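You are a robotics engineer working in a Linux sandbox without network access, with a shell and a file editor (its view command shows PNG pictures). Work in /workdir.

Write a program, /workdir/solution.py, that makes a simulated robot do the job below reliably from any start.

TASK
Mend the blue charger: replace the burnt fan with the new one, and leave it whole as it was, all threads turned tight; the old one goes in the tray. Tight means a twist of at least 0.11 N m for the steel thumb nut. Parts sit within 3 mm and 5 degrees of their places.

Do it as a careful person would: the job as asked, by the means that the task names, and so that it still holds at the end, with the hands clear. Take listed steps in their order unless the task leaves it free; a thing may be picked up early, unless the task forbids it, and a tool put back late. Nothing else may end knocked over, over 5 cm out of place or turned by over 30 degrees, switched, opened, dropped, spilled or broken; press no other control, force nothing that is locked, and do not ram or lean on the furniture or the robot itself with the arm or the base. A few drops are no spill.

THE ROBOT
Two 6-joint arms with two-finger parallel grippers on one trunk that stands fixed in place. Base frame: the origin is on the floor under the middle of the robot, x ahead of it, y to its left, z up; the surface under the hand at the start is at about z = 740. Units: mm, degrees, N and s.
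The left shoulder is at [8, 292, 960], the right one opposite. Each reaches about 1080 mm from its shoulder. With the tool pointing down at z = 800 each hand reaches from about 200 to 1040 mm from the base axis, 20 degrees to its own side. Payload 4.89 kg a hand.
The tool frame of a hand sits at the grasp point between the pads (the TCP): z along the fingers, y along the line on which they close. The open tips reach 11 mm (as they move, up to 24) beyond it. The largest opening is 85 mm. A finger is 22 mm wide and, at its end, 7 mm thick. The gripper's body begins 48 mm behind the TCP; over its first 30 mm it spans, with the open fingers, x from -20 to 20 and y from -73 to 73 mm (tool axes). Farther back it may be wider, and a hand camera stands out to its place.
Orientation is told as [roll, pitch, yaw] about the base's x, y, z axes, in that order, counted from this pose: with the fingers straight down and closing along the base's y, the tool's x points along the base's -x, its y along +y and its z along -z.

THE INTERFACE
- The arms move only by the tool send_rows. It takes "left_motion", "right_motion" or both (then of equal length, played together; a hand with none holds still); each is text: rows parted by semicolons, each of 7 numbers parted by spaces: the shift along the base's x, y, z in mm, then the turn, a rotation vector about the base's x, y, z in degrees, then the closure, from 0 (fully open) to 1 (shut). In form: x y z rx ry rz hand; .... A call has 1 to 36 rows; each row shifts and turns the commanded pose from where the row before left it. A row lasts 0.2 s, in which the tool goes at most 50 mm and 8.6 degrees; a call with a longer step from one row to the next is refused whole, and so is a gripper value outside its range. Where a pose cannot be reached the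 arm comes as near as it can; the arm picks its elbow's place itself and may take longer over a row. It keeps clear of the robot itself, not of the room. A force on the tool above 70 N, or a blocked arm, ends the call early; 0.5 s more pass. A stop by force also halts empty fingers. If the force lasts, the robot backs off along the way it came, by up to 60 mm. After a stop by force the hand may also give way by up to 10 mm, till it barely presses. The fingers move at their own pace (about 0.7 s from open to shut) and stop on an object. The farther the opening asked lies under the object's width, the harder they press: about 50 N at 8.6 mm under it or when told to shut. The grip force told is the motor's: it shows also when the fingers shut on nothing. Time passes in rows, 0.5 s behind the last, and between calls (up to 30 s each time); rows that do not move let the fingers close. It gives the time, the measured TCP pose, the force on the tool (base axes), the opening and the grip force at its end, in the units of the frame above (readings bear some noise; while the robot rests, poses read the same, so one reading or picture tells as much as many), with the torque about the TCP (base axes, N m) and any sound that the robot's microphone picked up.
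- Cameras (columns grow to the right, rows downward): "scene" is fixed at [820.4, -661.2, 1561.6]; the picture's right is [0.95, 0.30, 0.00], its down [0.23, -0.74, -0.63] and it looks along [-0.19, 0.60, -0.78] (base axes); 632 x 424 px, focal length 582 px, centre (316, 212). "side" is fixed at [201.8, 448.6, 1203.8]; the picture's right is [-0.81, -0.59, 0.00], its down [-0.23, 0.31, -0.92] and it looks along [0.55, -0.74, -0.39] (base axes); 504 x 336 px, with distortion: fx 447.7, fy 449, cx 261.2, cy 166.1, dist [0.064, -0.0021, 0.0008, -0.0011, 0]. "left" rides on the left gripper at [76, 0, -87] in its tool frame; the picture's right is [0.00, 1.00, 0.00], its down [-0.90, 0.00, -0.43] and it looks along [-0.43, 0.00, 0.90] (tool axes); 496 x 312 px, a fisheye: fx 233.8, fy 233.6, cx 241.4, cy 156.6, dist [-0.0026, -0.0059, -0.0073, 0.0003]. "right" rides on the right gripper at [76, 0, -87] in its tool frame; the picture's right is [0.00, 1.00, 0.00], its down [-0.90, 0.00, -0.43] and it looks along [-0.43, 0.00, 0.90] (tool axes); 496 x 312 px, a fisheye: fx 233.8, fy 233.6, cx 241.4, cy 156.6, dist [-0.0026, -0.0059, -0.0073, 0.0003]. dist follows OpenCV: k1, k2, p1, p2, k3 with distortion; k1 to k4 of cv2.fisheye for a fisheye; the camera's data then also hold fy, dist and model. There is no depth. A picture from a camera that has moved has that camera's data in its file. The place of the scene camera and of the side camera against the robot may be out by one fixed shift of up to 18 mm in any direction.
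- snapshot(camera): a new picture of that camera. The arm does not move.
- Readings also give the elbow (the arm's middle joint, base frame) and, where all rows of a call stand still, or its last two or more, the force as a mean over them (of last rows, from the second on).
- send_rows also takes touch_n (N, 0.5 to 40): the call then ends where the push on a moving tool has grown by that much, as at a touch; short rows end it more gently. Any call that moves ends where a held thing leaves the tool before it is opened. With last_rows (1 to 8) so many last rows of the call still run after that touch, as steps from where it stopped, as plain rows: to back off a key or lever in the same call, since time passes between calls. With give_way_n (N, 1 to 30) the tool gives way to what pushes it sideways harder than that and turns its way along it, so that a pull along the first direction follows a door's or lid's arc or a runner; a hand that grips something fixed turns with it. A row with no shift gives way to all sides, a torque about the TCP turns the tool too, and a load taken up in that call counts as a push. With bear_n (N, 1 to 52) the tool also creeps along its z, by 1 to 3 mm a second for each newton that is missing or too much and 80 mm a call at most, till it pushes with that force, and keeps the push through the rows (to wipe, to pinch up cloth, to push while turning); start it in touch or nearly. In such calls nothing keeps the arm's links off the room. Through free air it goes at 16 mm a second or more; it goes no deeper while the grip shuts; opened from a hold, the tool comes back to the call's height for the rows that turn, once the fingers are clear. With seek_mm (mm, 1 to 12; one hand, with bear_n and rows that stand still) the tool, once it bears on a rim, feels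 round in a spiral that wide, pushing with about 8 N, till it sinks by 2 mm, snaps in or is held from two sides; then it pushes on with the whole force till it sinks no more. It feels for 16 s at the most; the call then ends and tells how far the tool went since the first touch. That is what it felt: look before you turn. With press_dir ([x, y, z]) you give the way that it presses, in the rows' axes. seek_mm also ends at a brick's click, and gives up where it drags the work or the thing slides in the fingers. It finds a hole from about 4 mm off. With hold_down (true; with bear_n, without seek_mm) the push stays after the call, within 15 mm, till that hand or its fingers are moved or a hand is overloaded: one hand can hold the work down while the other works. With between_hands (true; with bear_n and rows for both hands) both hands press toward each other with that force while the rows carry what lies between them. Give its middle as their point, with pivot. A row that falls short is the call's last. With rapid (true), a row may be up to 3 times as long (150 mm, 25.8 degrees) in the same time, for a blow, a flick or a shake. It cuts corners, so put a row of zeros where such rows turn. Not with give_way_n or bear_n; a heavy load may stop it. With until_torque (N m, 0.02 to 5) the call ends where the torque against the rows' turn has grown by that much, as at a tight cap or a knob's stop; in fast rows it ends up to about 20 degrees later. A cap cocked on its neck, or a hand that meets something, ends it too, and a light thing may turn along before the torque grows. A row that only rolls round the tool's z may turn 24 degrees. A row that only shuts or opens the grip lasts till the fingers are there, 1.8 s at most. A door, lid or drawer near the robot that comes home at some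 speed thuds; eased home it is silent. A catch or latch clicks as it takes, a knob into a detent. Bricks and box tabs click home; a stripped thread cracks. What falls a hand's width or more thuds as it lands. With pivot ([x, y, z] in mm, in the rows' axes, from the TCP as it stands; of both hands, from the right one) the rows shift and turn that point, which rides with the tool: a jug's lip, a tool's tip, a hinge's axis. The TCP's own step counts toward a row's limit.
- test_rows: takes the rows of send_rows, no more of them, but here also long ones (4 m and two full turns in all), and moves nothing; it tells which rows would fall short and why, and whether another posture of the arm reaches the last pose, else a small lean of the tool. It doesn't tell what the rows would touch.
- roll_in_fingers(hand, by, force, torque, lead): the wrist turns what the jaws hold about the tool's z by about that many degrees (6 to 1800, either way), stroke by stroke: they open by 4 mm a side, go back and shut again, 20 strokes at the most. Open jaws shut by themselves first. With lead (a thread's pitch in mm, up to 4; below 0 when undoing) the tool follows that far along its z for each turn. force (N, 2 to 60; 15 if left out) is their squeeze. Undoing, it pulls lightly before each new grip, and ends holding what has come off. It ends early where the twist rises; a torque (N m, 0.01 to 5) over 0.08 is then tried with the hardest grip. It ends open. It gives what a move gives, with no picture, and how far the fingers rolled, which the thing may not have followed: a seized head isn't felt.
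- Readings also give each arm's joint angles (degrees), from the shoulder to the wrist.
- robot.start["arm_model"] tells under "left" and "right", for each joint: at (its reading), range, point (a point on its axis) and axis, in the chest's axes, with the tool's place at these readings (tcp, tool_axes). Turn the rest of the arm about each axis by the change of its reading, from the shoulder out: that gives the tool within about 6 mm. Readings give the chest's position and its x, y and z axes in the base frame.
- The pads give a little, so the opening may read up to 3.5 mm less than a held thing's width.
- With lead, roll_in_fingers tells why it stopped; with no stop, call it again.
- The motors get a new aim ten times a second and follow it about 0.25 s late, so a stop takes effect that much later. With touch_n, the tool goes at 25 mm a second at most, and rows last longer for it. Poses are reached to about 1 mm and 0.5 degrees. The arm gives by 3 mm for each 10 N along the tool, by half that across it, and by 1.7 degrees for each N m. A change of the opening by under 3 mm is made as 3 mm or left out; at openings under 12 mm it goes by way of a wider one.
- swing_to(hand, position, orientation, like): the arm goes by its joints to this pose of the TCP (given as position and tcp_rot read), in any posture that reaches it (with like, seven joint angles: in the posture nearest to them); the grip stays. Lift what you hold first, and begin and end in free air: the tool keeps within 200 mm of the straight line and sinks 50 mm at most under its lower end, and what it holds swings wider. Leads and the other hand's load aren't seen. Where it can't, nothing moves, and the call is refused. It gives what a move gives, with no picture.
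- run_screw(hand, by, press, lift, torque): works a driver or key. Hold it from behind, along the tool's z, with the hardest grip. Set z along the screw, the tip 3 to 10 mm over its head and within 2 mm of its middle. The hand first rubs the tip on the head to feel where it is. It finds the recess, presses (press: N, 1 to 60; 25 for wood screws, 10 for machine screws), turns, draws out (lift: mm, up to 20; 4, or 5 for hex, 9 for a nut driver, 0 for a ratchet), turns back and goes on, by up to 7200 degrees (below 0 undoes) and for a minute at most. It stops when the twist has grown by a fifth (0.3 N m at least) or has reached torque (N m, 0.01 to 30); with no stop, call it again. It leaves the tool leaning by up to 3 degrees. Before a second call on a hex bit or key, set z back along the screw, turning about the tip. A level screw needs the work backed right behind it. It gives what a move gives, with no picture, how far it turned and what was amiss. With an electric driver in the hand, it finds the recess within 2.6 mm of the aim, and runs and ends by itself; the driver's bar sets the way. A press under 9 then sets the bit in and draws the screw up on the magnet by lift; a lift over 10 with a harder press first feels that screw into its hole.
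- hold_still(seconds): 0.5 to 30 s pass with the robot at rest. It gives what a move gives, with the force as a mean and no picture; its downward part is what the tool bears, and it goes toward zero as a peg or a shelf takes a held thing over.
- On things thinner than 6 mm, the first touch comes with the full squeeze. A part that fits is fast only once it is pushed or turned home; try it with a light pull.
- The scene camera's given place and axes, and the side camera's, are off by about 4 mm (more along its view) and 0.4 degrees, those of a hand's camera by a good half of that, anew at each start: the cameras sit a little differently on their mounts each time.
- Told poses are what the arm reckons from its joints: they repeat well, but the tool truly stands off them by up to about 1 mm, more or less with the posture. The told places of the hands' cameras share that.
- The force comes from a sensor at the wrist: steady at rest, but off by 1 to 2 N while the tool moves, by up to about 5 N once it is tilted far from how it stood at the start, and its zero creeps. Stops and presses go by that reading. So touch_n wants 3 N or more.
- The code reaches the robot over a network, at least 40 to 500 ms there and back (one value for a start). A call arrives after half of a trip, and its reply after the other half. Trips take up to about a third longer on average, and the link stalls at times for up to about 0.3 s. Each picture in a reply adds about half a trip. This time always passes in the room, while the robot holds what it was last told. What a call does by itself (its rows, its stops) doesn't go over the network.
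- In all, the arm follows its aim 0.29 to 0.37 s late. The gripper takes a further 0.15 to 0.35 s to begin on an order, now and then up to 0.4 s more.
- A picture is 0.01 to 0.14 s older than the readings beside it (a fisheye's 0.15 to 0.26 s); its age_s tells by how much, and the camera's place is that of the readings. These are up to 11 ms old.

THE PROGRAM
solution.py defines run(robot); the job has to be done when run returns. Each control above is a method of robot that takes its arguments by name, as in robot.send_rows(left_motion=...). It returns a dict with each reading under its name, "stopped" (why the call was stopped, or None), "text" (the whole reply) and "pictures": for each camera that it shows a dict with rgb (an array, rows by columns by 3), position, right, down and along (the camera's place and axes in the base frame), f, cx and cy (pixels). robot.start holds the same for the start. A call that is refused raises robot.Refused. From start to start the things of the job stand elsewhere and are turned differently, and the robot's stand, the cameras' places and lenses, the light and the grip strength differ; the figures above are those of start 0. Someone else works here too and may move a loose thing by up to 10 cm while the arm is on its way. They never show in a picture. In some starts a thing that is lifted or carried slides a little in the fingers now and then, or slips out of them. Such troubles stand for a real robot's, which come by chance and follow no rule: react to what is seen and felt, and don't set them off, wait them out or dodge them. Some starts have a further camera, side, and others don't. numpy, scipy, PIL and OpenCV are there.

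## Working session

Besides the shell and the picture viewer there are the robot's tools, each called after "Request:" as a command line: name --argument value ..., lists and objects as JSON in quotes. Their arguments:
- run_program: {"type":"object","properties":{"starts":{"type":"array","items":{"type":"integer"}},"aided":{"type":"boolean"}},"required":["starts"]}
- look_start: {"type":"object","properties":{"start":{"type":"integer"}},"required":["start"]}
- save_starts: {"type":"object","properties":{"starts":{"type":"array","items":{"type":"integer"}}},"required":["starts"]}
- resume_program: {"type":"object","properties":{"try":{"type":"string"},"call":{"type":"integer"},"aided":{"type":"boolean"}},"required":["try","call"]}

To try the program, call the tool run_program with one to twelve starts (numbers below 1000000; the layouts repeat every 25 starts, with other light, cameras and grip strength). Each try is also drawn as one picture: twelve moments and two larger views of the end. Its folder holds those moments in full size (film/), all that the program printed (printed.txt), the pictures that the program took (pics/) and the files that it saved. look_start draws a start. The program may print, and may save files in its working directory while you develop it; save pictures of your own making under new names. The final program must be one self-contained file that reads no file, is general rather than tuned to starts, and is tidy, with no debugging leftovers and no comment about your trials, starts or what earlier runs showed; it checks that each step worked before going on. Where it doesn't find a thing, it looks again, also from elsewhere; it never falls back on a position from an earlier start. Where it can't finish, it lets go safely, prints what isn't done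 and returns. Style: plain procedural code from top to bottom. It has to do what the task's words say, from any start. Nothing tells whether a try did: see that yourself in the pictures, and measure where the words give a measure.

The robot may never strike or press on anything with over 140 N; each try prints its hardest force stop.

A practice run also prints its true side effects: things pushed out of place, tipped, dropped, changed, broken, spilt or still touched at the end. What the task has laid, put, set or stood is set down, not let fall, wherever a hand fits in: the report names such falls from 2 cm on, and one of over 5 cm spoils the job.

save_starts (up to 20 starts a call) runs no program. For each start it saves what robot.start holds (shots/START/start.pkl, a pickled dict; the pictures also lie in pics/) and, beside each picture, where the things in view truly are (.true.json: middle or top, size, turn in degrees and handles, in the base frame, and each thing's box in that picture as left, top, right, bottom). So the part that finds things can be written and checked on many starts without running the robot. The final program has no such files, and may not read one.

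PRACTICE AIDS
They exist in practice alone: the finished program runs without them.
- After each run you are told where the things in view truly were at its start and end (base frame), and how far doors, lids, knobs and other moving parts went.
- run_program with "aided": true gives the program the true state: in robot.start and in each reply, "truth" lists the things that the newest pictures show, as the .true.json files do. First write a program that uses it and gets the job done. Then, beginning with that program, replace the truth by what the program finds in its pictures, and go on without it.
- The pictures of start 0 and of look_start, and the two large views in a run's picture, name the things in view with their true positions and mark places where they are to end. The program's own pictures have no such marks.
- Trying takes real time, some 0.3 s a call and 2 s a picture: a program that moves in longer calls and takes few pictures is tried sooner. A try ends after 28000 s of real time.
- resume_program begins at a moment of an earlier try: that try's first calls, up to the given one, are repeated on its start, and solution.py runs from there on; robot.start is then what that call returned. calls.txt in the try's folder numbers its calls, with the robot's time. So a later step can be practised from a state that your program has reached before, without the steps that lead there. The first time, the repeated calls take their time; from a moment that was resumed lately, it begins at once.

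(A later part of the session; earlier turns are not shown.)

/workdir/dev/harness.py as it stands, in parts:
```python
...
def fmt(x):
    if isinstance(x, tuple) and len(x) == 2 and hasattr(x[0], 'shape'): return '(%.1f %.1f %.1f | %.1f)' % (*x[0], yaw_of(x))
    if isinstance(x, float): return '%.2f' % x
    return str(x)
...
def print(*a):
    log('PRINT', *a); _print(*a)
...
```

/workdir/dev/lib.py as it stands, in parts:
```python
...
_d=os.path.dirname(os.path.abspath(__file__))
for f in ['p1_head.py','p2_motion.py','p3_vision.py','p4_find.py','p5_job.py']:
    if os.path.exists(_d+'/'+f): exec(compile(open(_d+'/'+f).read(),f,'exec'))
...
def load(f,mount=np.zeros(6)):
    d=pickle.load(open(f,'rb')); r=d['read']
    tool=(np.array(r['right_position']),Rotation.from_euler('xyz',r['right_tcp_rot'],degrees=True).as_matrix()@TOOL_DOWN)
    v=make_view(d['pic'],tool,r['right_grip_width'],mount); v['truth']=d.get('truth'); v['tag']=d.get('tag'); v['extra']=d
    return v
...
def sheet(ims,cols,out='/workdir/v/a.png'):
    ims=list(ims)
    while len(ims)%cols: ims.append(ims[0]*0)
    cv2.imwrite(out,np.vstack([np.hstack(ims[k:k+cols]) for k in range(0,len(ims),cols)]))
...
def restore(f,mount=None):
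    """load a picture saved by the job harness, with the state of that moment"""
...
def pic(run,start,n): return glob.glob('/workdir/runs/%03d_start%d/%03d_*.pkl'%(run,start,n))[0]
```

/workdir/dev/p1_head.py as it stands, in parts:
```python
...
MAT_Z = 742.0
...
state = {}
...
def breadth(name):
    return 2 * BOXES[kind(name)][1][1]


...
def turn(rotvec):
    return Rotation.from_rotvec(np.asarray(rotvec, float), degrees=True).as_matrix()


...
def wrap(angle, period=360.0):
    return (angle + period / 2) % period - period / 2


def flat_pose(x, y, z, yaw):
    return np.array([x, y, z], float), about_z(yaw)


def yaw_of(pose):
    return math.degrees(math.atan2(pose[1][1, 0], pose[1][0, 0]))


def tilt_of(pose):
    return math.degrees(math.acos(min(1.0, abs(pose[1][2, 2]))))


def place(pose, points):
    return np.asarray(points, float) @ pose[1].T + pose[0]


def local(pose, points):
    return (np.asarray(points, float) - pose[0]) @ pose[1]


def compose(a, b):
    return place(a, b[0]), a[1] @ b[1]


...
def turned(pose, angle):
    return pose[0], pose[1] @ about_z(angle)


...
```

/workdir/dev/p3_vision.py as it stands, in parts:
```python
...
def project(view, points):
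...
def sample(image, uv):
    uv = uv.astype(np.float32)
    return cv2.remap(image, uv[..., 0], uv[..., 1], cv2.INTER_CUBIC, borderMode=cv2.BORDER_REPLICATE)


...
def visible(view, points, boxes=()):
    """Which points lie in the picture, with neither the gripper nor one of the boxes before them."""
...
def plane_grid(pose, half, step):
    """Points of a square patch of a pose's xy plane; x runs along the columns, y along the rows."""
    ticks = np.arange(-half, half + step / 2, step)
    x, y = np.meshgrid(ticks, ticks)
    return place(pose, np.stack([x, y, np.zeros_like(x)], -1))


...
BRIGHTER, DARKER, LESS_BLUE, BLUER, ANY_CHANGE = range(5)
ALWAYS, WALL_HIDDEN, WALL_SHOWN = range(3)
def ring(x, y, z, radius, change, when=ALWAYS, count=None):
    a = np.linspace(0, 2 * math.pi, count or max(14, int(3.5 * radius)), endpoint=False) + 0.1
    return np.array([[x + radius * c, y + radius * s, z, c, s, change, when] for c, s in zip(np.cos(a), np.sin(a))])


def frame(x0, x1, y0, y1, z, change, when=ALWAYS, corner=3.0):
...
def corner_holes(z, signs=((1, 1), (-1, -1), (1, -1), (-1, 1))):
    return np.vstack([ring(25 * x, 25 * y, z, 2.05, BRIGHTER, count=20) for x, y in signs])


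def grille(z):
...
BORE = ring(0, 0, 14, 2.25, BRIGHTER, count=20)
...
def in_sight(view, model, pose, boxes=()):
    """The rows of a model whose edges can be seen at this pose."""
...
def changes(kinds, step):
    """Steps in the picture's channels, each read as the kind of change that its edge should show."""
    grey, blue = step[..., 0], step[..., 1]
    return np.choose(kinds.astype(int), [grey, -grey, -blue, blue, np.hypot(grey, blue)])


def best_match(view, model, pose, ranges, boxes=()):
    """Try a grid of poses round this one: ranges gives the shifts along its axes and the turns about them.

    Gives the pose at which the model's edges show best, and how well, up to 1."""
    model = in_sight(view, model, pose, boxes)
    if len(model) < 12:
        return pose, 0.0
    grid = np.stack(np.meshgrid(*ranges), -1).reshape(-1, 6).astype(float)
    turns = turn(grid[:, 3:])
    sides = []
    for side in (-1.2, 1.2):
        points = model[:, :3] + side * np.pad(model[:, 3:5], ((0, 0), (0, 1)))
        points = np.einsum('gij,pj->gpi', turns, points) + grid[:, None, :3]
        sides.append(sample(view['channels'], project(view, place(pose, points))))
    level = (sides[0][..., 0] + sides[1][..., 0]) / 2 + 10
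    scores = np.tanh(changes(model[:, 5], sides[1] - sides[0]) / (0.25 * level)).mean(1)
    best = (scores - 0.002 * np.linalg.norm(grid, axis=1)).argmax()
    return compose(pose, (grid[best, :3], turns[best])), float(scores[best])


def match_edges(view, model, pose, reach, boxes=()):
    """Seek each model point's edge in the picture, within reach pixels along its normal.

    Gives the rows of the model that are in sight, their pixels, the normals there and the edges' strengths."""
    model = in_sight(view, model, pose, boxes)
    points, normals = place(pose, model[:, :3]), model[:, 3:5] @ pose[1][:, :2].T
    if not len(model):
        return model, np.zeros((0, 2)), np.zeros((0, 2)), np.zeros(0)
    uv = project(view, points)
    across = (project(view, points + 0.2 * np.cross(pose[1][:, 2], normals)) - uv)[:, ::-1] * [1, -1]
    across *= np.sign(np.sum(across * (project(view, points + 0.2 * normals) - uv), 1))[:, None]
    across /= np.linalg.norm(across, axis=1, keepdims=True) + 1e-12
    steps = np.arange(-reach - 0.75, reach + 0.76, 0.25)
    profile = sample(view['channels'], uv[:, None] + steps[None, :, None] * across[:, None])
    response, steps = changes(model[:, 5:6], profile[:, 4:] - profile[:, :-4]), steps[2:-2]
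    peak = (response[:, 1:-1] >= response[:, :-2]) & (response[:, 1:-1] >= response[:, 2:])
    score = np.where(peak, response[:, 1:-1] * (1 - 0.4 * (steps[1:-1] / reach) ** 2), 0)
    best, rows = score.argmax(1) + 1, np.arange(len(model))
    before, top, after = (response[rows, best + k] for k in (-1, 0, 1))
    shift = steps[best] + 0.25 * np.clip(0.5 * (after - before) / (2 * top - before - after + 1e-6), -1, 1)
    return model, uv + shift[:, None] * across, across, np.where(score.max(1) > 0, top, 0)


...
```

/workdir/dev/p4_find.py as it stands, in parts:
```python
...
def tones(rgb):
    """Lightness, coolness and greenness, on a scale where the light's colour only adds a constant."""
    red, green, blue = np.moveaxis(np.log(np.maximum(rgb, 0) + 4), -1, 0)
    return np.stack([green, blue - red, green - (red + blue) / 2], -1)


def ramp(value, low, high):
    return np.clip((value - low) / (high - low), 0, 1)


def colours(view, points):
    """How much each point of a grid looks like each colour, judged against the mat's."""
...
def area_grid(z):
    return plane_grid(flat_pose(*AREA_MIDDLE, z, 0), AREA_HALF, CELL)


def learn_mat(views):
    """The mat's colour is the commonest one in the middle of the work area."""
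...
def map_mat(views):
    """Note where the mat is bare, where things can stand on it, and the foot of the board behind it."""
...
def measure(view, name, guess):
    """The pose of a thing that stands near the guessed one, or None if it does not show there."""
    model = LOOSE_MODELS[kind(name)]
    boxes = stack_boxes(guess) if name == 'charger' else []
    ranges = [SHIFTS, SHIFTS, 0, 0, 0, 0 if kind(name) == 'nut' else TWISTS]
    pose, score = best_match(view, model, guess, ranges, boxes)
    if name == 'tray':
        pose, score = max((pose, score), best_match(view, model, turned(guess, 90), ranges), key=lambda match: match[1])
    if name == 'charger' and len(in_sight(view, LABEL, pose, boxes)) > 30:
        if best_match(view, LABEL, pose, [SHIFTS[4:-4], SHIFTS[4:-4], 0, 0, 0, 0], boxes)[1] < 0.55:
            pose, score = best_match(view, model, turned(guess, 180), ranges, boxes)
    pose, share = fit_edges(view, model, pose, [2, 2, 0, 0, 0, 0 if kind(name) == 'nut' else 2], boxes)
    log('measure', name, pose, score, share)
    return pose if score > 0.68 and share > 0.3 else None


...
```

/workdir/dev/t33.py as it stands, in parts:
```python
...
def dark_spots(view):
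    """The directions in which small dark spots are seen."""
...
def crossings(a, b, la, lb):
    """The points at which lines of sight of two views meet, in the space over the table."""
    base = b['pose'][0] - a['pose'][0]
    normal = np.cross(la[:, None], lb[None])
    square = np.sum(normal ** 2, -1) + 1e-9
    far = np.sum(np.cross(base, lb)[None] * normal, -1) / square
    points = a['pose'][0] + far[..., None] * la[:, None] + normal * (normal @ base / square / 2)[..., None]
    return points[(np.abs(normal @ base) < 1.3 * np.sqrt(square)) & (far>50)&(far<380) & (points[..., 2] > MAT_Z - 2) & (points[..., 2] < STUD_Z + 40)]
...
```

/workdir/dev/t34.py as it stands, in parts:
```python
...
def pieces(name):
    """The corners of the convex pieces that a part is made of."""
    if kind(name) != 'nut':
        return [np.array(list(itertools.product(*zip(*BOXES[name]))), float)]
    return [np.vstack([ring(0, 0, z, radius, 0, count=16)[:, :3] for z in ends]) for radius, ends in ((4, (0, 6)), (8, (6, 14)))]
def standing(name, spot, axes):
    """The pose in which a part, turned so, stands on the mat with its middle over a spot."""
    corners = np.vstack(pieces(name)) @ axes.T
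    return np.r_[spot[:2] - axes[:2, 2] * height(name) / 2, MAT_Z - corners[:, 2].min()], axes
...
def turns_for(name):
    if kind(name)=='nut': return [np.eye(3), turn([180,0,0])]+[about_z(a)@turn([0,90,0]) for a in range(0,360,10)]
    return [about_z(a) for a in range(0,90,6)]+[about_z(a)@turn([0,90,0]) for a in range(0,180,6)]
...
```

```bash
cd /workdir/dev; cat > t35.py <<'E'
from t34 import *
def om(views, name, spot, turns, half, step, mode):
    best=[]
    level = flat_pose(*spot, MAT_Z+7.5, 0)
    points = plane_grid(level, half, step)
    likes=[]
    for view in views:
        if mode[0]=='pale': like=colours(view, points)['pale']
        else:
            src=view['soft'] if mode[0]=='lin' else cv2.GaussianBlur(view['rgb'],(0,0),0.5)
            light, cool, green = np.moveaxis(tones(sample(src, project(view, points))) - state['mat'], -1, 0)
            like=ramp(cool,0,0.4)*ramp(cool,0.9,0.7)
        likes.append((like*visible(view,points)).astype(np.float32))
    for axes in turns:
        pose = standing(name, spot, axes)
        total=0
        for view,like in zip(views,likes):
            eye = view['pose'][0]
            size=int(breadth(name)*1.0/step)
            inside = np.zeros((2*size+1,)*2, np.float32)
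            for corners in pieces(name):
                rays = place(pose, corners) - eye
                shadow = (eye + rays * (level[0][2] - eye[2]) / rays[:, 2:] - level[0])[:, :2] / step + size
                cv2.fillConvexPoly(inside, cv2.convexHull(np.round(16 * shadow).astype(np.int32)), 1, shift=4)
            if mode[1]=='ring':
                around = cv2.dilate(inside, np.ones((7, 7))) - inside
                total = total + cv2.filter2D(like, -1, inside / inside.sum() - around / around.sum(), borderType=cv2.BORDER_CONSTANT)
            elif mode[1]=='ncc':
                total = total + cv2.matchTemplate(np.pad(like,size), cv2.GaussianBlur(inside,(0,0),1.5), cv2.TM_CCOEFF_NORMED)
        total/=len(views)
        cell = np.unravel_index(total.argmax(), total.shape)
        best.append((float(total[cell]), standing(name, points[cell], axes)))
    return best
for r,s,k,name,spot in [(28,203,0,'nut',(645,-222)),(31,203,0,'nut',(645,-222)),(31,203,8,'nut',(645,-222)),(31,203,16,'nut',(645,-222)),(29,212,0,'nut',(694,-33)),(32,212,0,'nut',(694,-33)),(32,212,8,'nut',(694,-33)),(32,212,16,'nut',(694,-33)),(30,206,0,'nut',(664,24))]:
    V=[restore(pic(r,s,n+k)) for n in range(1,9)]
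    print(r,s,k,'z',V[0]['tool'][0][2])
    for mode in [('pale','ring'),('pale','ncc'),('lin','ncc'),('sharp','ncc')]:
        B=om(V,name,np.array(spot,float),turns_for(name),24,0.5,mode)
        S=np.array([b[0] for b in B]); i=S[2:].argmax(); other=max(S[2+j] for j in range(36) if abs(wrap(10*(j-i)))>50)
        print('    ',mode,'up %.3f flip %.3f side %.3f at %d (others %.3f)'%(S[0],S[1],S[2+i],10*i,other),place(B[S.argmax()][1],[0,0,7]))
E
python3 t35.py
```

```text
28 203 0 z 820.1
     ('pale', 'ring') up 0.702 flip 0.766 side 0.654 at 40 (others 0.650) [ 648.  -225.5  749. ]
     ('pale', 'ncc') up 0.892 flip 0.940 side 0.900 at 270 (others 0.900) [ 648.  -225.5  749. ]
     ('lin', 'ncc') up 0.898 flip 0.943 side 0.909 at 270 (others 0.908) [ 648.  -225.5  749. ]
     ('sharp', 'ncc') up 0.884 flip 0.927 side 0.895 at 270 (others 0.893) [ 648.  -225.5  749. ]
31 203 0 z 890.0
     ('pale', 'ring') up 0.645 flip 0.597 side 0.663 at 230 (others 0.661) [ 649.   -224.5   749.96]
     ('pale', 'ncc') up 0.884 flip 0.874 side 0.918 at 190 (others 0.918) [ 649.5  -225.5   749.96]
     ('lin', 'ncc') up 0.889 flip 0.876 side 0.921 at 280 (others 0.920) [ 647.5  -224.    749.96]
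     ('sharp', 'ncc') up 0.880 flip 0.864 side 0.912 at 280 (others 0.912) [ 647.5  -224.    749.96]
31 203 8 z 829.9
     ('pale', 'ring') up 0.682 flip 0.719 side 0.683 at 310 (others 0.683) [ 648.  -225.5  749. ]
     ('pale', 'ncc') up 0.872 flip 0.911 side 0.905 at 310 (others 0.904) [ 648.  -225.5  749. ]
     ('lin', 'ncc') up 0.875 flip 0.911 side 0.910 at 310 (others 0.909) [ 648.  -225.5  749. ]
     ('sharp', 'ncc') up 0.864 flip 0.899 side 0.898 at 310 (others 0.897) [ 648.  -225.5  749. ]
31 203 16 z 819.9
     ('pale', 'ring') up 0.661 flip 0.608 side 0.678 at 240 (others 0.675) [ 649.   -224.    749.96]
     ('pale', 'ncc') up 0.854 flip 0.845 side 0.891 at 240 (others 0.889) [ 649.   -224.    749.96]
     ('lin', 'ncc') up 0.860 flip 0.846 side 0.896 at 240 (others 0.896) [ 649.   -224.    749.96]
     ('sharp', 'ncc') up 0.848 flip 0.838 side 0.884 at 240 (others 0.884) [ 649.   -224.    749.96]
29 212 0 z 819.8
     ('pale', 'ring') up 0.631 flip 0.590 side 0.707 at 90 (others 0.658) [697.5  -30.5  749.96]
     ('pale', 'ncc') up 0.857 flip 0.849 side 0.923 at 90 (others 0.899) [697.5  -30.5  749.96]
     ('lin', 'ncc') up 0.871 flip 0.860 side 0.932 at 90 (others 0.910) [697.5  -30.5  749.96]
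     ('sharp', 'ncc') up 0.858 flip 0.848 side 0.924 at 90 (others 0.898) [697.5  -30.5  749.96]
32 212 0 z 890.2
     ('pale', 'ring') up 0.569 flip 0.347 side 0.552 at 100 (others 0.523) [697. -29. 749.]
     ('pale', 'ncc') up 0.839 flip 0.682 side 0.850 at 90 (others 0.826) [697.5  -30.5  749.96]
     ('lin', 'ncc') up 0.859 flip 0.697 side 0.859 at 90 (others 0.841) [697. -29. 749.]
     ('sharp', 'ncc') up 0.840 flip 0.683 side 0.849 at 90 (others 0.827) [697.5  -30.5  749.96]
32 212 8 z 830.4
     ('pale', 'ring') up 0.606 flip 0.480 side 0.657 at 100 (others 0.606) [697.5  -30.5  749.96]
     ('pale', 'ncc') up 0.840 flip 0.781 side 0.892 at 90 (others 0.864) [697.   -30.5  749.96]
     ('lin', 'ncc') up 0.857 flip 0.793 side 0.900 at 90 (others 0.878) [697.   -30.5  749.96]
     ('sharp', 'ncc') up 0.841 flip 0.778 side 0.890 at 90 (others 0.864) [697.   -30.5  749.96]
32 212 16 z 830.4
     ('pale', 'ring') up 0.574 flip 0.349 side 0.591 at 90 (others 0.543) [697.   -30.5  749.96]
     ('pale', 'ncc') up 0.818 flip 0.680 side 0.849 at 90 (others 0.819) [697.   -30.5  749.96]
     ('lin', 'ncc') up 0.839 flip 0.694 side 0.859 at 90 (others 0.835) [697.5  -30.5  749.96]
     ('sharp', 'ncc') up 0.822 flip 0.681 side 0.850 at 90 (others 0.821) [697.5  -30.5  749.96]
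30 206 0 z 889.4
     ('pale', 'ring') up 0.544 flip 0.269 side 0.423 at 240 (others 0.414) [659.5  27.  749. ]
     ('pale', 'ncc') up 0.745 flip 0.557 side 0.710 at 0 (others 0.699) [660.  27. 749.]
     ('lin', 'ncc') up 0.762 flip 0.583 side 0.732 at 0 (others 0.725) [660.  27. 749.]
     ('sharp', 'ncc') up 0.749 flip 0.564 side 0.718 at 0 (others 0.710) [660.  27. 749.]
```

```bash
cd /workdir/dev; cat > t36.py <<'E'
from lib import *
import time
def lying(ch,z=8):
    rows=np.vstack([frame(-1,7,-7.9,7.9,z,ch,corner=1.0),frame(-7,-1,-4,4,z,ch,corner=1.0)])
    return rows[(rows[:,0]!=-1)|(np.abs(rows[:,1])>5)]
near=np.arange(-6,6.1,0.75)
if __name__=='__main__':
 for ch in (LESS_BLUE,ANY_CHANGE):
  UP=np.vstack([BORE, ring(0,0,14,7.8,ch,WALL_HIDDEN,40)]); FL=np.vstack([BORE, ring(0,0,8,7.8,ch,WALL_HIDDEN,40)]); LY=lying(ch)
  print('----',ch,len(LY))
  for r,s,k,spot in [(28,203,0,(645,-222)),(31,203,0,(645,-222)),(31,203,8,(645,-222)),(31,203,16,(645,-222)),(29,212,0,(694,-33)),(32,212,0,(694,-33)),(32,212,8,(694,-33)),(32,212,16,(694,-33)),(30,206,0,(664,24)),(27,214,0,(570,-143))]:
    V=[restore(pic(r,s,n+k)) for n in range(1,9)]
    g=flat_pose(*spot,MAT_Z,0)
    R=[[best_match(v,m,g,[near,near,0,0,0,y]) for v in V] for m,y in ((UP,0),(FL,0))]
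    L=[max((best_match(v,LY,turned(g,a),[near,near,0,0,0,np.arange(-15,16,6)]) for a in range(0,360,36)),key=lambda m:m[1]) for v in V]
    print(r,s,k,'up %.2f flip %.2f ly %.2f'%(np.mean([x[1] for x in R[0]]),np.mean([x[1] for x in R[1]]),np.mean([x[1] for x in L])),[round(yaw_of(x[0])) for x in L],np.median([x[0][0] for x in L],0))
E
python3 t36.py
```

```text
---- 2 27
28 203 0 up 0.77 flip 0.81 ly 0.46 [-147, 33, -111, 33, -81, 9, -147, -147] [ 648.24 -225.18  742.  ]
31 203 0 up 0.59 flip 0.70 ly 0.36 [69, -147, 81, -105, 39, 3, -177, -3] [ 647.94 -225.86  742.  ]
31 203 8 up 0.69 flip 0.80 ly 0.43 [33, -33, 3, 3, -141, 69, 105, -33] [ 647.33 -225.34  742.  ]
31 203 16 up 0.63 flip 0.78 ly 0.42 [-141, 93, -105, -141, 33, -3, -39, 3] [ 647.76 -225.36  742.  ]
29 212 0 up 0.46 flip 0.47 ly 0.62 [93, 93, 93, 93, 93, 99, 93, 93] [697.23 -30.41 742.  ]
32 212 0 up 0.44 flip 0.42 ly 0.42 [99, 93, 93, 81, 99, 99, 87, 87] [697.44 -29.77 742.  ]
32 212 8 up 0.51 flip 0.49 ly 0.56 [93, 87, 99, 99, 93, 87, 93, 93] [697.24 -29.94 742.  ]
32 212 16 up 0.50 flip 0.47 ly 0.49 [99, 93, 93, 93, 99, 99, 93, 87] [697.34 -30.16 742.  ]
30 206 0 up 0.60 flip 0.54 ly 0.25 [-153, 105, -177, -69, 111, 75, 177, 105] [659.85  25.81 742.  ]
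27 214 0 up 0.72 flip 0.64 ly 0.33 [3, -111, 75, -105, 69, -69, -171, 75] [ 572.57 -146.89  742.  ]
---- 4 27
28 203 0 up 0.84 flip 0.89 ly 0.74 [-33, 27, -129, -135, -123, -177, 171, 33] [ 648.47 -225.31  742.  ]
31 203 0 up 0.62 flip 0.77 ly 0.69 [-63, -171, -39, -105, -147, 21, -45, -75] [ 647.7  -224.68  742.  ]
31 203 8 up 0.72 flip 0.88 ly 0.75 [63, 3, 9, -141, 33, -33, -75, -33] [ 647.6  -225.05  742.  ]
31 203 16 up 0.67 flip 0.87 ly 0.75 [3, 63, -117, 3, 177, 3, 27, 45] [ 648.   -225.41  742.  ]
29 212 0 up 0.53 flip 0.56 ly 0.77 [93, 93, 93, 87, 99, -9, 93, 93] [697.33 -30.5  742.  ]
32 212 0 up 0.53 flip 0.53 ly 0.67 [3, 165, 105, 87, 99, -15, -159, 81] [696.42 -29.57 742.  ]
32 212 8 up 0.62 flip 0.61 ly 0.75 [87, 81, -9, 105, 99, 87, 93, 93] [697.56 -30.27 742.  ]
32 212 16 up 0.59 flip 0.60 ly 0.73 [105, 93, 81, 87, 105, 105, 75, -9] [696.89 -29.65 742.  ]
30 206 0 up 0.75 flip 0.72 ly 0.62 [-141, 147, 105, 33, 15, 81, 153, 75] [659.38  25.7  742.  ]
27 214 0 up 0.82 flip 0.80 ly 0.64 [135, 171, 69, 177, -177, -21, 69, 105] [ 571.44 -146.91  742.  ]
```

```bash
cd /workdir/dev; mkdir -p old2; cp p?_*.py old2/; python3 - <<'E'
import re
s=open('p3_vision.py').read()
a=s.index('def best_match'); b=s.index('def match_edges')
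s=s[:a]+'''def best_match(views, model, pose, ranges, boxes=()):
    """Try a grid of poses round this one: ranges gives the shifts along its axes and the turns about them.

    Gives the pose at which the model's edges show best in the views, and how well, up to 1."""
    grid = np.stack(np.meshgrid(*ranges), -1).reshape(-1, 6).astype(float)
    turns, scores = turn(grid[:, 3:]), []
    for view in views:
        rows = in_sight(view, model, pose, boxes)
        if len(rows) < 12:
            continue
        sides = []
        for side in (-1.2, 1.2):
            points = rows[:, :3] + side * np.pad(rows[:, 3:5], ((0, 0), (0, 1)))
            points = np.einsum('gij,pj->gpi', turns, points) + grid[:, None, :3]
            sides.append(sample(view['channels'], project(view, place(pose, points))))
        level = (sides[0][..., 0] + sides[1][..., 0]) / 2 + 10
        scores.append(np.tanh(changes(rows[:, 5], sides[1] - sides[0]) / (0.25 * level)).mean(1))
    if not scores:
        return pose, 0.0
    scores = np.mean(scores, 0)
    best = (scores - 0.002 * np.linalg.norm(grid / np.maximum(1, np.abs(grid).max(0) / 12), axis=1)).argmax()
    return compose(pose, (grid[best, :3], turns[best])), float(scores[best])


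'''+s[b:]
open('p3_vision.py','w').write(s)
for f in ('p4_find.py','p5_job.py'):
    s=open(f).read(); s=s.replace('best_match(view,','best_match([view],'); open(f,'w').write(s)
E
cat > t37.py <<'E'
from t36 import *
near=np.arange(-6,6.1,0.75)
for ch in (LESS_BLUE,):
  UP=np.vstack([BORE, ring(0,0,14,7.8,ch,WALL_HIDDEN,60)]); FL=np.vstack([BORE, ring(0,0,8,7.8,ch,WALL_HIDDEN,60)]); LY=lying(ch)
  for r,s,k,spot in [(28,203,0,(645,-222)),(31,203,0,(645,-222)),(31,203,8,(645,-222)),(31,203,16,(645,-222)),(29,212,0,(694,-33)),(32,212,0,(694,-33)),(32,212,8,(694,-33)),(32,212,16,(694,-33)),(30,206,0,(664,24)),(27,214,0,(570,-143))]:
    V=[restore(pic(r,s,n+k)) for n in range(1,9)]
    g=flat_pose(*spot,MAT_Z,0); t=time.time()
    R=[best_match(V,m,g,[near,near,0,0,0,y]) for m,y in ((UP,0),(FL,0),(LY,range(-180,180,8)),(BORE,0))]
    rim=[best_match(V,m[20:],R[3][0],[0,0,0,0,0,0])[1] for m in (UP,FL)]
    print(r,s,k,'up %.2f flip %.2f ly %.2f bore %.2f'%tuple(x[1] for x in R),'rim',np.array(rim),fmt(R[2][0]),'%.1fs'%(time.time()-t))
E
python3 t37.py
```

```text
28 203 0 up 0.64 flip 0.77 ly 0.43 bore 0.99 rim [0.42 0.64] (647.2 -225.8 742.0 | 20.0) 1.1s
31 203 0 up 0.50 flip 0.64 ly 0.33 bore 0.89 rim [0.25 0.48] (647.2 -225.8 742.0 | 28.0) 0.9s
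31 203 8 up 0.56 flip 0.76 ly 0.41 bore 1.00 rim [0.28 0.6 ] (647.2 -225.8 742.0 | 4.0) 0.9s
31 203 16 up 0.50 flip 0.73 ly 0.39 bore 1.00 rim [0.18 0.56] (647.2 -225.8 742.0 | 4.0) 0.9s
29 212 0 up 0.36 flip 0.40 ly 0.55 bore 0.35 rim [0.16 0.17] (697.8 -30.8 742.0 | 92.0) 0.9s
32 212 0 up 0.26 flip 0.28 ly 0.35 bore 0.28 rim [0.11 0.11] (697.8 -30.8 742.0 | 92.0) 0.9s
32 212 8 up 0.30 flip 0.32 ly 0.46 bore 0.45 rim [0.13 0.21] (697.8 -30.8 742.0 | 92.0) 0.9s
32 212 16 up 0.26 flip 0.29 ly 0.35 bore 0.33 rim [0.13 0.22] (697.8 -30.8 742.0 | 92.0) 0.9s
30 206 0 up 0.53 flip 0.44 ly 0.19 bore 0.77 rim [0.38 0.23] (659.5 27.0 742.0 | 20.0) 0.9s
27 214 0 up 0.65 flip 0.57 ly 0.27 bore 0.97 rim [0.44 0.31] (572.2 -146.8 742.0 | 60.0) 1.0s
```

```bash
cd /workdir/dev; sed -n 96,168p ../runs/019_start214/log.txt | grep -v -E "measure charger|stack guard" | cut -c1-110; cat > t38.py <<'E'
from lib import *
import time
from t33 import dark_spots, crossings
FACE=np.vstack([corner_holes(0), frame(-30,30,-30,30,0,ANY_CHANGE,corner=5)[::2], ring(0,0,0,26.7,ANY_CHANGE,count=40)])
def faces(a,b):
    points=crossings(a,b,a['spots'],b['spots'])
    gaps = np.linalg.norm(points[:, None] - points, axis=-1)
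    side, diagonal = np.abs(gaps - 50) < 2, np.abs(gaps - 70.7) < 2
    tri=[(points[i],points[k],points[j]) for i, j in zip(*np.nonzero(np.triu(diagonal))) for k in np.nonzero(side[i] & side[j])[0]]
    high=np.abs(points[:,2]-MAT_Z-55)<2.5
    tri+=[(points[i],points[k],points[k]-[0,0,50]) for i,k in zip(*np.nonzero(np.triu(side)&high&high[:,None]))]
    for p,q,r in tri:
        normal=np.cross(p-q,r-q); normal*=np.sign(normal@(a['pose'][0]-q))
        axes=Rotation.align_vectors([normal/2500,(p-q)/50],[[0,0,1],[1,0,0]])[0].as_matrix()
        yield (p+r)/2,axes
def before(views,face):
    return [v for v in views if local(face,v['pose'][0])[2]>0.35*np.linalg.norm(v['pose'][0]-face[0])]
Z=[0]*6
for r,s,k in [(23,201,0),(24,206,0),(30,206,0),(30,206,8),(25,211,0),(26,109,0),(27,214,0),(31,203,0)]:
    V=[restore(pic(r,s,n+k)) for n in range(1,9)]; t=time.time()
    for v in V: v['spots']=dark_spots(v)
    C=[]
    for a,b in zip(V,V[1:]+V[:1]):
        for f in faces(a,b):
            if len(before([a,b],f))==2: C.append((best_match([a,b],FACE,f,Z)[1],f))
    C.sort(key=lambda c:-c[0]); print(r,s,k,len(C),'%.1fs'%(time.time()-t)); shown=[]
    for sc,f in C:
        if any(np.linalg.norm(f[0]-g[0])<3 for g in shown): continue
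        shown.append(f)
        if len(shown)>5: break
        W=before(V,f); near=[-0.7,0,0.7]
        f2,s2=best_match(W,FACE,f,[near,near,near,[-1.5,0,1.5],[-1.5,0,1.5],[-1,0,1]])
        gr=grille(0); gr2=gr.copy(); gr2[:,5]=ANY_CHANGE
        light=np.median([tones(sample(v['soft'],project(v,place(f2,[[[20.5*x,26*y,0] for x in(-1,1) for y in (-1,1)]]))))[0,:,0]-state['mat'][0] for v in W])
        print('   %.2f %.2f n%d'%(sc,s2,len(W)),f2[0],'tilt %.0f'%tilt_of(f2),'light %.2f'%light,'grille',np.array([best_match(W,gr,f2,[0,0,z,0,0,0])[1] for z in (0,-2,-4,-6,-7,-8)]),np.array([best_match(W,gr2,f2,[0,0,z,0,0,0])[1] for z in (0,-2,-4,-6,-7,-8)]))
E
python3 t38.py
```

```text
 578s c323 p56 measure nut 1 (788.0 -209.7 742.0 | 120.0) 0.82 0.89
 582s c327 p57 measure nut 1 (787.3 -210.0 742.0 | 120.0) 0.96 0.74
 601s c341 p59 grip nut 1 (-0.2 -0.2 -24.7 | -0.0) 0.00 1.00 0.80
 611s c348 p59 tips True 4.20
 611s c349 p60 grip nut 1 (-0.2 -0.2 -24.1 | -0.0) 0.00 1.00 0.75
 611s c350 p61 grip nut 1 (-0.2 -0.1 -24.1 | -0.0) 0.00 1.00 0.75
 611s c350 p61 nut on True 845.94
 617s c352 p61 stroke 330.40 False
 630s c357 p61 stroke 660.20 False
 631s c358 p61 pull True
 644s c364 p61 stroke 990.10 False
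 656s c368 p61 stroke 1320.10 False
 668s c372 p61 stroke 1650.40 False
 680s c376 p61 stroke 1800.00 True
 695s c383 p61 tighten False 100.00
 703s c387 p61 firm False 15.70
 714s c391 p61 tighten False 100.40
 722s c395 p61 firm False 15.80
 739s c404 p61 tighten False 99.80
 747s c408 p61 firm False 15.70
 763s c412 p61 tighten False 100.00
 772s c418 p61 firm True 5.00
 776s c421 p61 DONE 9
 778s c423 p62 measure nut 2 (572.2 -145.2 742.0 | -14.8) 0.85 1.00
 782s c427 p63 measure nut 2 (572.0 -144.8 742.0 | -14.8) 0.93 0.91
 801s c439 p65 grip nut 2 (0.1 -0.0 -22.2 | -0.0) 0.00 1.00 0.90
 805s c441 p65 tips True 3.40
 805s c442 p66 grip nut 2 (0.1 -0.2 -22.2 | -0.0) 0.00 1.00 1.00
 805s c443 p67 grip nut 2 (0.1 -0.1 -22.2 | -0.0) 0.00 1.00 1.00
 805s c443 p67 nut on True 846.42
 811s c445 p67 stroke 329.90 False
 823s c449 p67 stroke 660.60 False
 824s c450 p67 pull True
 837s c455 p67 stroke 990.50 False
 848s c460 p67 stroke 1168.30 True
 848s c460 p67 PRINT Mishap: the nut 2 did not run down its thread.
 852s c464 p68 nut there nut 2 (25.7 25.7 43.5 | -0.0) 1.00
 951s c505 p70 pull False
 957s c511 p72 grip nut 2 (-0.0 -0.0 -25.6 | -0.0) 0.00 1.00 0.65
 961s c513 p72 tips True 4.60
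 961s c514 p73 grip nut 2 (-0.0 -0.2 -25.8 | -0.0) 0.00 1.00 0.85
 961s c515 p74 grip nut 2 (-0.0 -0.2 -25.6 | -0.0) 0.00 1.00 0.90
 961s c515 p74 nut on True 845.37
 967s c517 p74 stroke 330.80 False
 979s c521 p74 stroke 661.70 False
 980s c522 p74 pull True
 992s c527 p74 stroke 991.30 False
1003s c531 p74 stroke 1321.90 False
1015s c535 p74 stroke 1652.50 False
1029s c540 p74 stroke 1982.70 False
1040s c544 p74 stroke 2166.80 True
1055s c552 p74 tighten True 33.20
1060s c556 p74 firm True -0.20
1065s c559 p74 DONE 10
1066s c561 p75 PRINT Stopped: the charger does not look whole. Not done: the last check.
23 201 0 35 0.1s
   0.96 0.90 n8 [ 593.17 -271.24  767.32] tilt 1 light -0.83 grille [-0.01 -0.01 -0.02  0.   -0.02 -0.04] [0.64 0.66 0.66 0.65 0.65 0.65]
   0.86 0.88 n8 [ 592.75 -271.74  765.72] tilt 2 light -0.83 grille [ 0.02 -0.02 -0.01 -0.01 -0.04 -0.04] [0.65 0.66 0.66 0.65 0.66 0.63]
   0.77 0.84 n3 [ 697.56 -137.52  828.17] tilt 55 light -0.47 grille [ 0.49 -0.02 -0.26 -0.03  0.01  0.01] [0.78 0.81 0.79 0.76 0.73 0.73]
   0.71 0.69 n8 [ 656.98 -104.25  832.68] tilt 1 light 0.21 grille [ 0.02  0.   -0.02 -0.02 -0.    0.01] [0.12 0.12 0.14 0.16 0.16 0.17]
   0.59 0.54 n3 [ 722.15 -106.27  854.43] tilt 70 light -0.85 grille [-0.02  0.01 -0.01  0.05  0.04  0.  ] [0.52 0.53 0.53 0.54 0.54 0.55]
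24 206 0 24 0.1s
   0.90 0.80 n8 [723.12 -79.49 822.52] tilt 1 light -1.14 grille [ 0.01 -0.03 -0.04 -0.04 -0.04 -0.04] [0.53 0.54 0.57 0.59 0.59 0.59]
   0.88 0.76 n8 [ 772.48 -242.44  751.08] tilt 2 light -0.19 grille [0.68 0.54 0.23 0.07 0.05 0.06] [0.69 0.63 0.59 0.57 0.54 0.55]
   0.83 0.89 n8 [810.31  95.13 769.61] tilt 1 light -0.85 grille [ 0.09  0.07  0.03 -0.01 -0.02 -0.03] [0.49 0.51 0.54 0.58 0.58 0.58]
   0.46 0.54 n8 [725.96 -79.57 814.16] tilt 22 light -1.42 grille [-0.01 -0.02 -0.02  0.01  0.01  0.01] [0.54 0.54 0.54 0.53 0.53 0.53]
   0.40 0.46 n2 [732.41 -49.25 793.01] tilt 87 light -0.58 grille [-0.03 -0.03 -0.   -0.01 -0.01  0.  ] [0.38 0.4  0.4  0.43 0.44 0.45]
30 206 0 11 0.1s
   0.93 0.86 n8 [809.99  94.83 770.51] tilt 0 light -0.76 grille [ 0.03  0.05  0.02 -0.02 -0.03 -0.03] [0.49 0.51 0.54 0.56 0.57 0.56]
   0.81 0.86 n8 [723.21 -79.47 822.73] tilt 1 light -1.18 grille [-0.03 -0.08  0.    0.01 -0.01 -0.04] [0.52 0.58 0.59 0.56 0.58 0.58]
   0.32 0.31 n3 [664.8   14.16 853.83] tilt 85 light -0.56 grille [-0.02 -0.01 -0.02 -0.02 -0.03 -0.02] [0.33 0.34 0.36 0.39 0.4  0.4 ]
30 206 8 5 0.1s
   0.94 0.82 n8 [810.03  95.09 770.4 ] tilt 2 light -0.65 grille [ 0.06  0.04 -0.01 -0.07 -0.09 -0.11] [0.49 0.51 0.55 0.56 0.57 0.57]
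   0.53 0.56 n2 [706.09  34.61 773.29] tilt 90 light -0.49 grille [ 0.   -0.01 -0.03 -0.02 -0.01 -0.02] [0.14 0.15 0.18 0.21 0.21 0.22]
25 211 0 25 0.1s
   0.91 0.86 n8 [ 762.89 -207.87  751.32] tilt 1 light -0.23 grille [ 0.9   0.71  0.13 -0.02 -0.    0.02] [0.9  0.79 0.76 0.73 0.72 0.72]
   0.88 0.81 n8 [ 909.1  -228.18  767.17] tilt 1 light -1.14 grille [-0.03  0.01  0.02 -0.01 -0.07 -0.09] [0.61 0.63 0.6  0.54 0.54 0.52]
   0.69 0.57 n4 [ 773.69 -188.68  775.87] tilt 81 light -0.06 grille [-0.03  0.1   0.07 -0.01 -0.    0.01] [0.53 0.55 0.55 0.55 0.55 0.55]
   0.61 0.53 n8 [ 765.23 -204.6   766.62] tilt 35 light -0.25 grille [-0.02 -0.01 -0.05 -0.1  -0.11 -0.13] [0.62 0.63 0.64 0.67 0.67 0.68]
   0.35 0.36 n3 [ 736.53 -163.67  771.65] tilt 87 light 0.03 grille [ 0.01  0.   -0.01 -0.01 -0.01 -0.01] [0.17 0.17 0.16 0.16 0.15 0.15]
26 109 0 68 0.2s
   0.93 0.90 n8 [819.55 -42.42 842.15] tilt 1 light -0.42 grille [ 0.91  0.27 -0.3   0.07  0.13  0.09] [0.92 0.75 0.76 0.74 0.73 0.73]
   0.67 0.33 n8 [789.97 -12.94 796.3 ] tilt 20 light -0.49 grille [-0.01 -0.01 -0.   -0.   -0.    0.  ] [0.47 0.46 0.46 0.46 0.45 0.45]
   0.64 0.45 n8 [825.99 -24.7  835.17] tilt 20 light -0.40 grille [-0.02 -0.03 -0.06 -0.06 -0.04 -0.01] [0.59 0.58 0.58 0.58 0.58 0.58]
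   0.63 0.59 n8 [818.6  -41.1  833.55] tilt 20 light -0.55 grille [ 0.06 -0.04 -0.07  0.02  0.04  0.05] [0.71 0.69 0.67 0.64 0.63 0.62]
   0.62 0.75 n5 [812.67 -36.29 860.86] tilt 50 light -0.44 grille [ 0.05  0.03 -0.04 -0.13 -0.14 -0.12] [0.66 0.65 0.66 0.68 0.68 0.68]
27 214 0 44 0.1s
   0.90 0.85 n8 [596.03 -65.16 750.56] tilt 1 light -0.08 grille [ 0.01  0.22  0.27 -0.01 -0.2  -0.34] [0.43 0.41 0.41 0.34 0.37 0.45]
   0.82 0.64 n8 [ 680.78 -178.06  832.83] tilt 1 light 0.15 grille [ 0.01 -0.01 -0.02 -0.    0.   -0.  ] [0.08 0.08 0.1  0.11 0.11 0.11]
   0.67 0.65 n8 [ 681.05 -178.26  831.33] tilt 2 light 0.19 grille [ 0.   -0.01 -0.02  0.01  0.   -0.  ] [0.07 0.08 0.1  0.11 0.11 0.12]
   0.57 0.51 n4 [ 681.78 -179.74  838.94] tilt 19 light 0.14 grille [-0.01  0.04  0.01 -0.   -0.01 -0.01] [0.13 0.12 0.1  0.1  0.1  0.1 ]
   0.56 0.48 n3 [ 683.82 -179.94  842.98] tilt 31 light 0.20 grille [ 0.02  0.   -0.03 -0.01  0.01  0.01] [0.15 0.14 0.13 0.13 0.12 0.11]
31 203 0 0 0.0s
```

```bash
cd /workdir/dev; cat > t39.py <<'E'
from lib import *
ims=[]
for d in sorted(glob.glob('/workdir/runs/01[5679]_start*')):
    V=[load(f) for f in sorted(glob.glob(d+'/00[12]_survey.pkl'))]
    if len(V)<2: continue
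    state['things']={}; learn_mat(V); map_mat(V)
    P=area_grid(MAT_Z); im=np.zeros(P.shape[:2]+(3,),np.float32)
    for v in V:
        m=visible(v,P); im[m]=sample(v['rgb'],project(v,P))[m]
    im=np.clip(im[...,::-1],0,255).astype(np.uint8).copy()
    cv2.drawContours(im,cv2.findContours(state['bare'].astype(np.uint8),cv2.RETR_LIST,cv2.CHAIN_APPROX_NONE)[0],-1,(0,0,255),2)
    im=cv2.resize(im[::-1],(230,230),interpolation=cv2.INTER_AREA); cv2.putText(im,d[-3:],(5,20),0,0.6,(0,255,255),2); ims.append(im)
sheet(ims,7)
E
python3 t39.py
```

```text
(no output)
```

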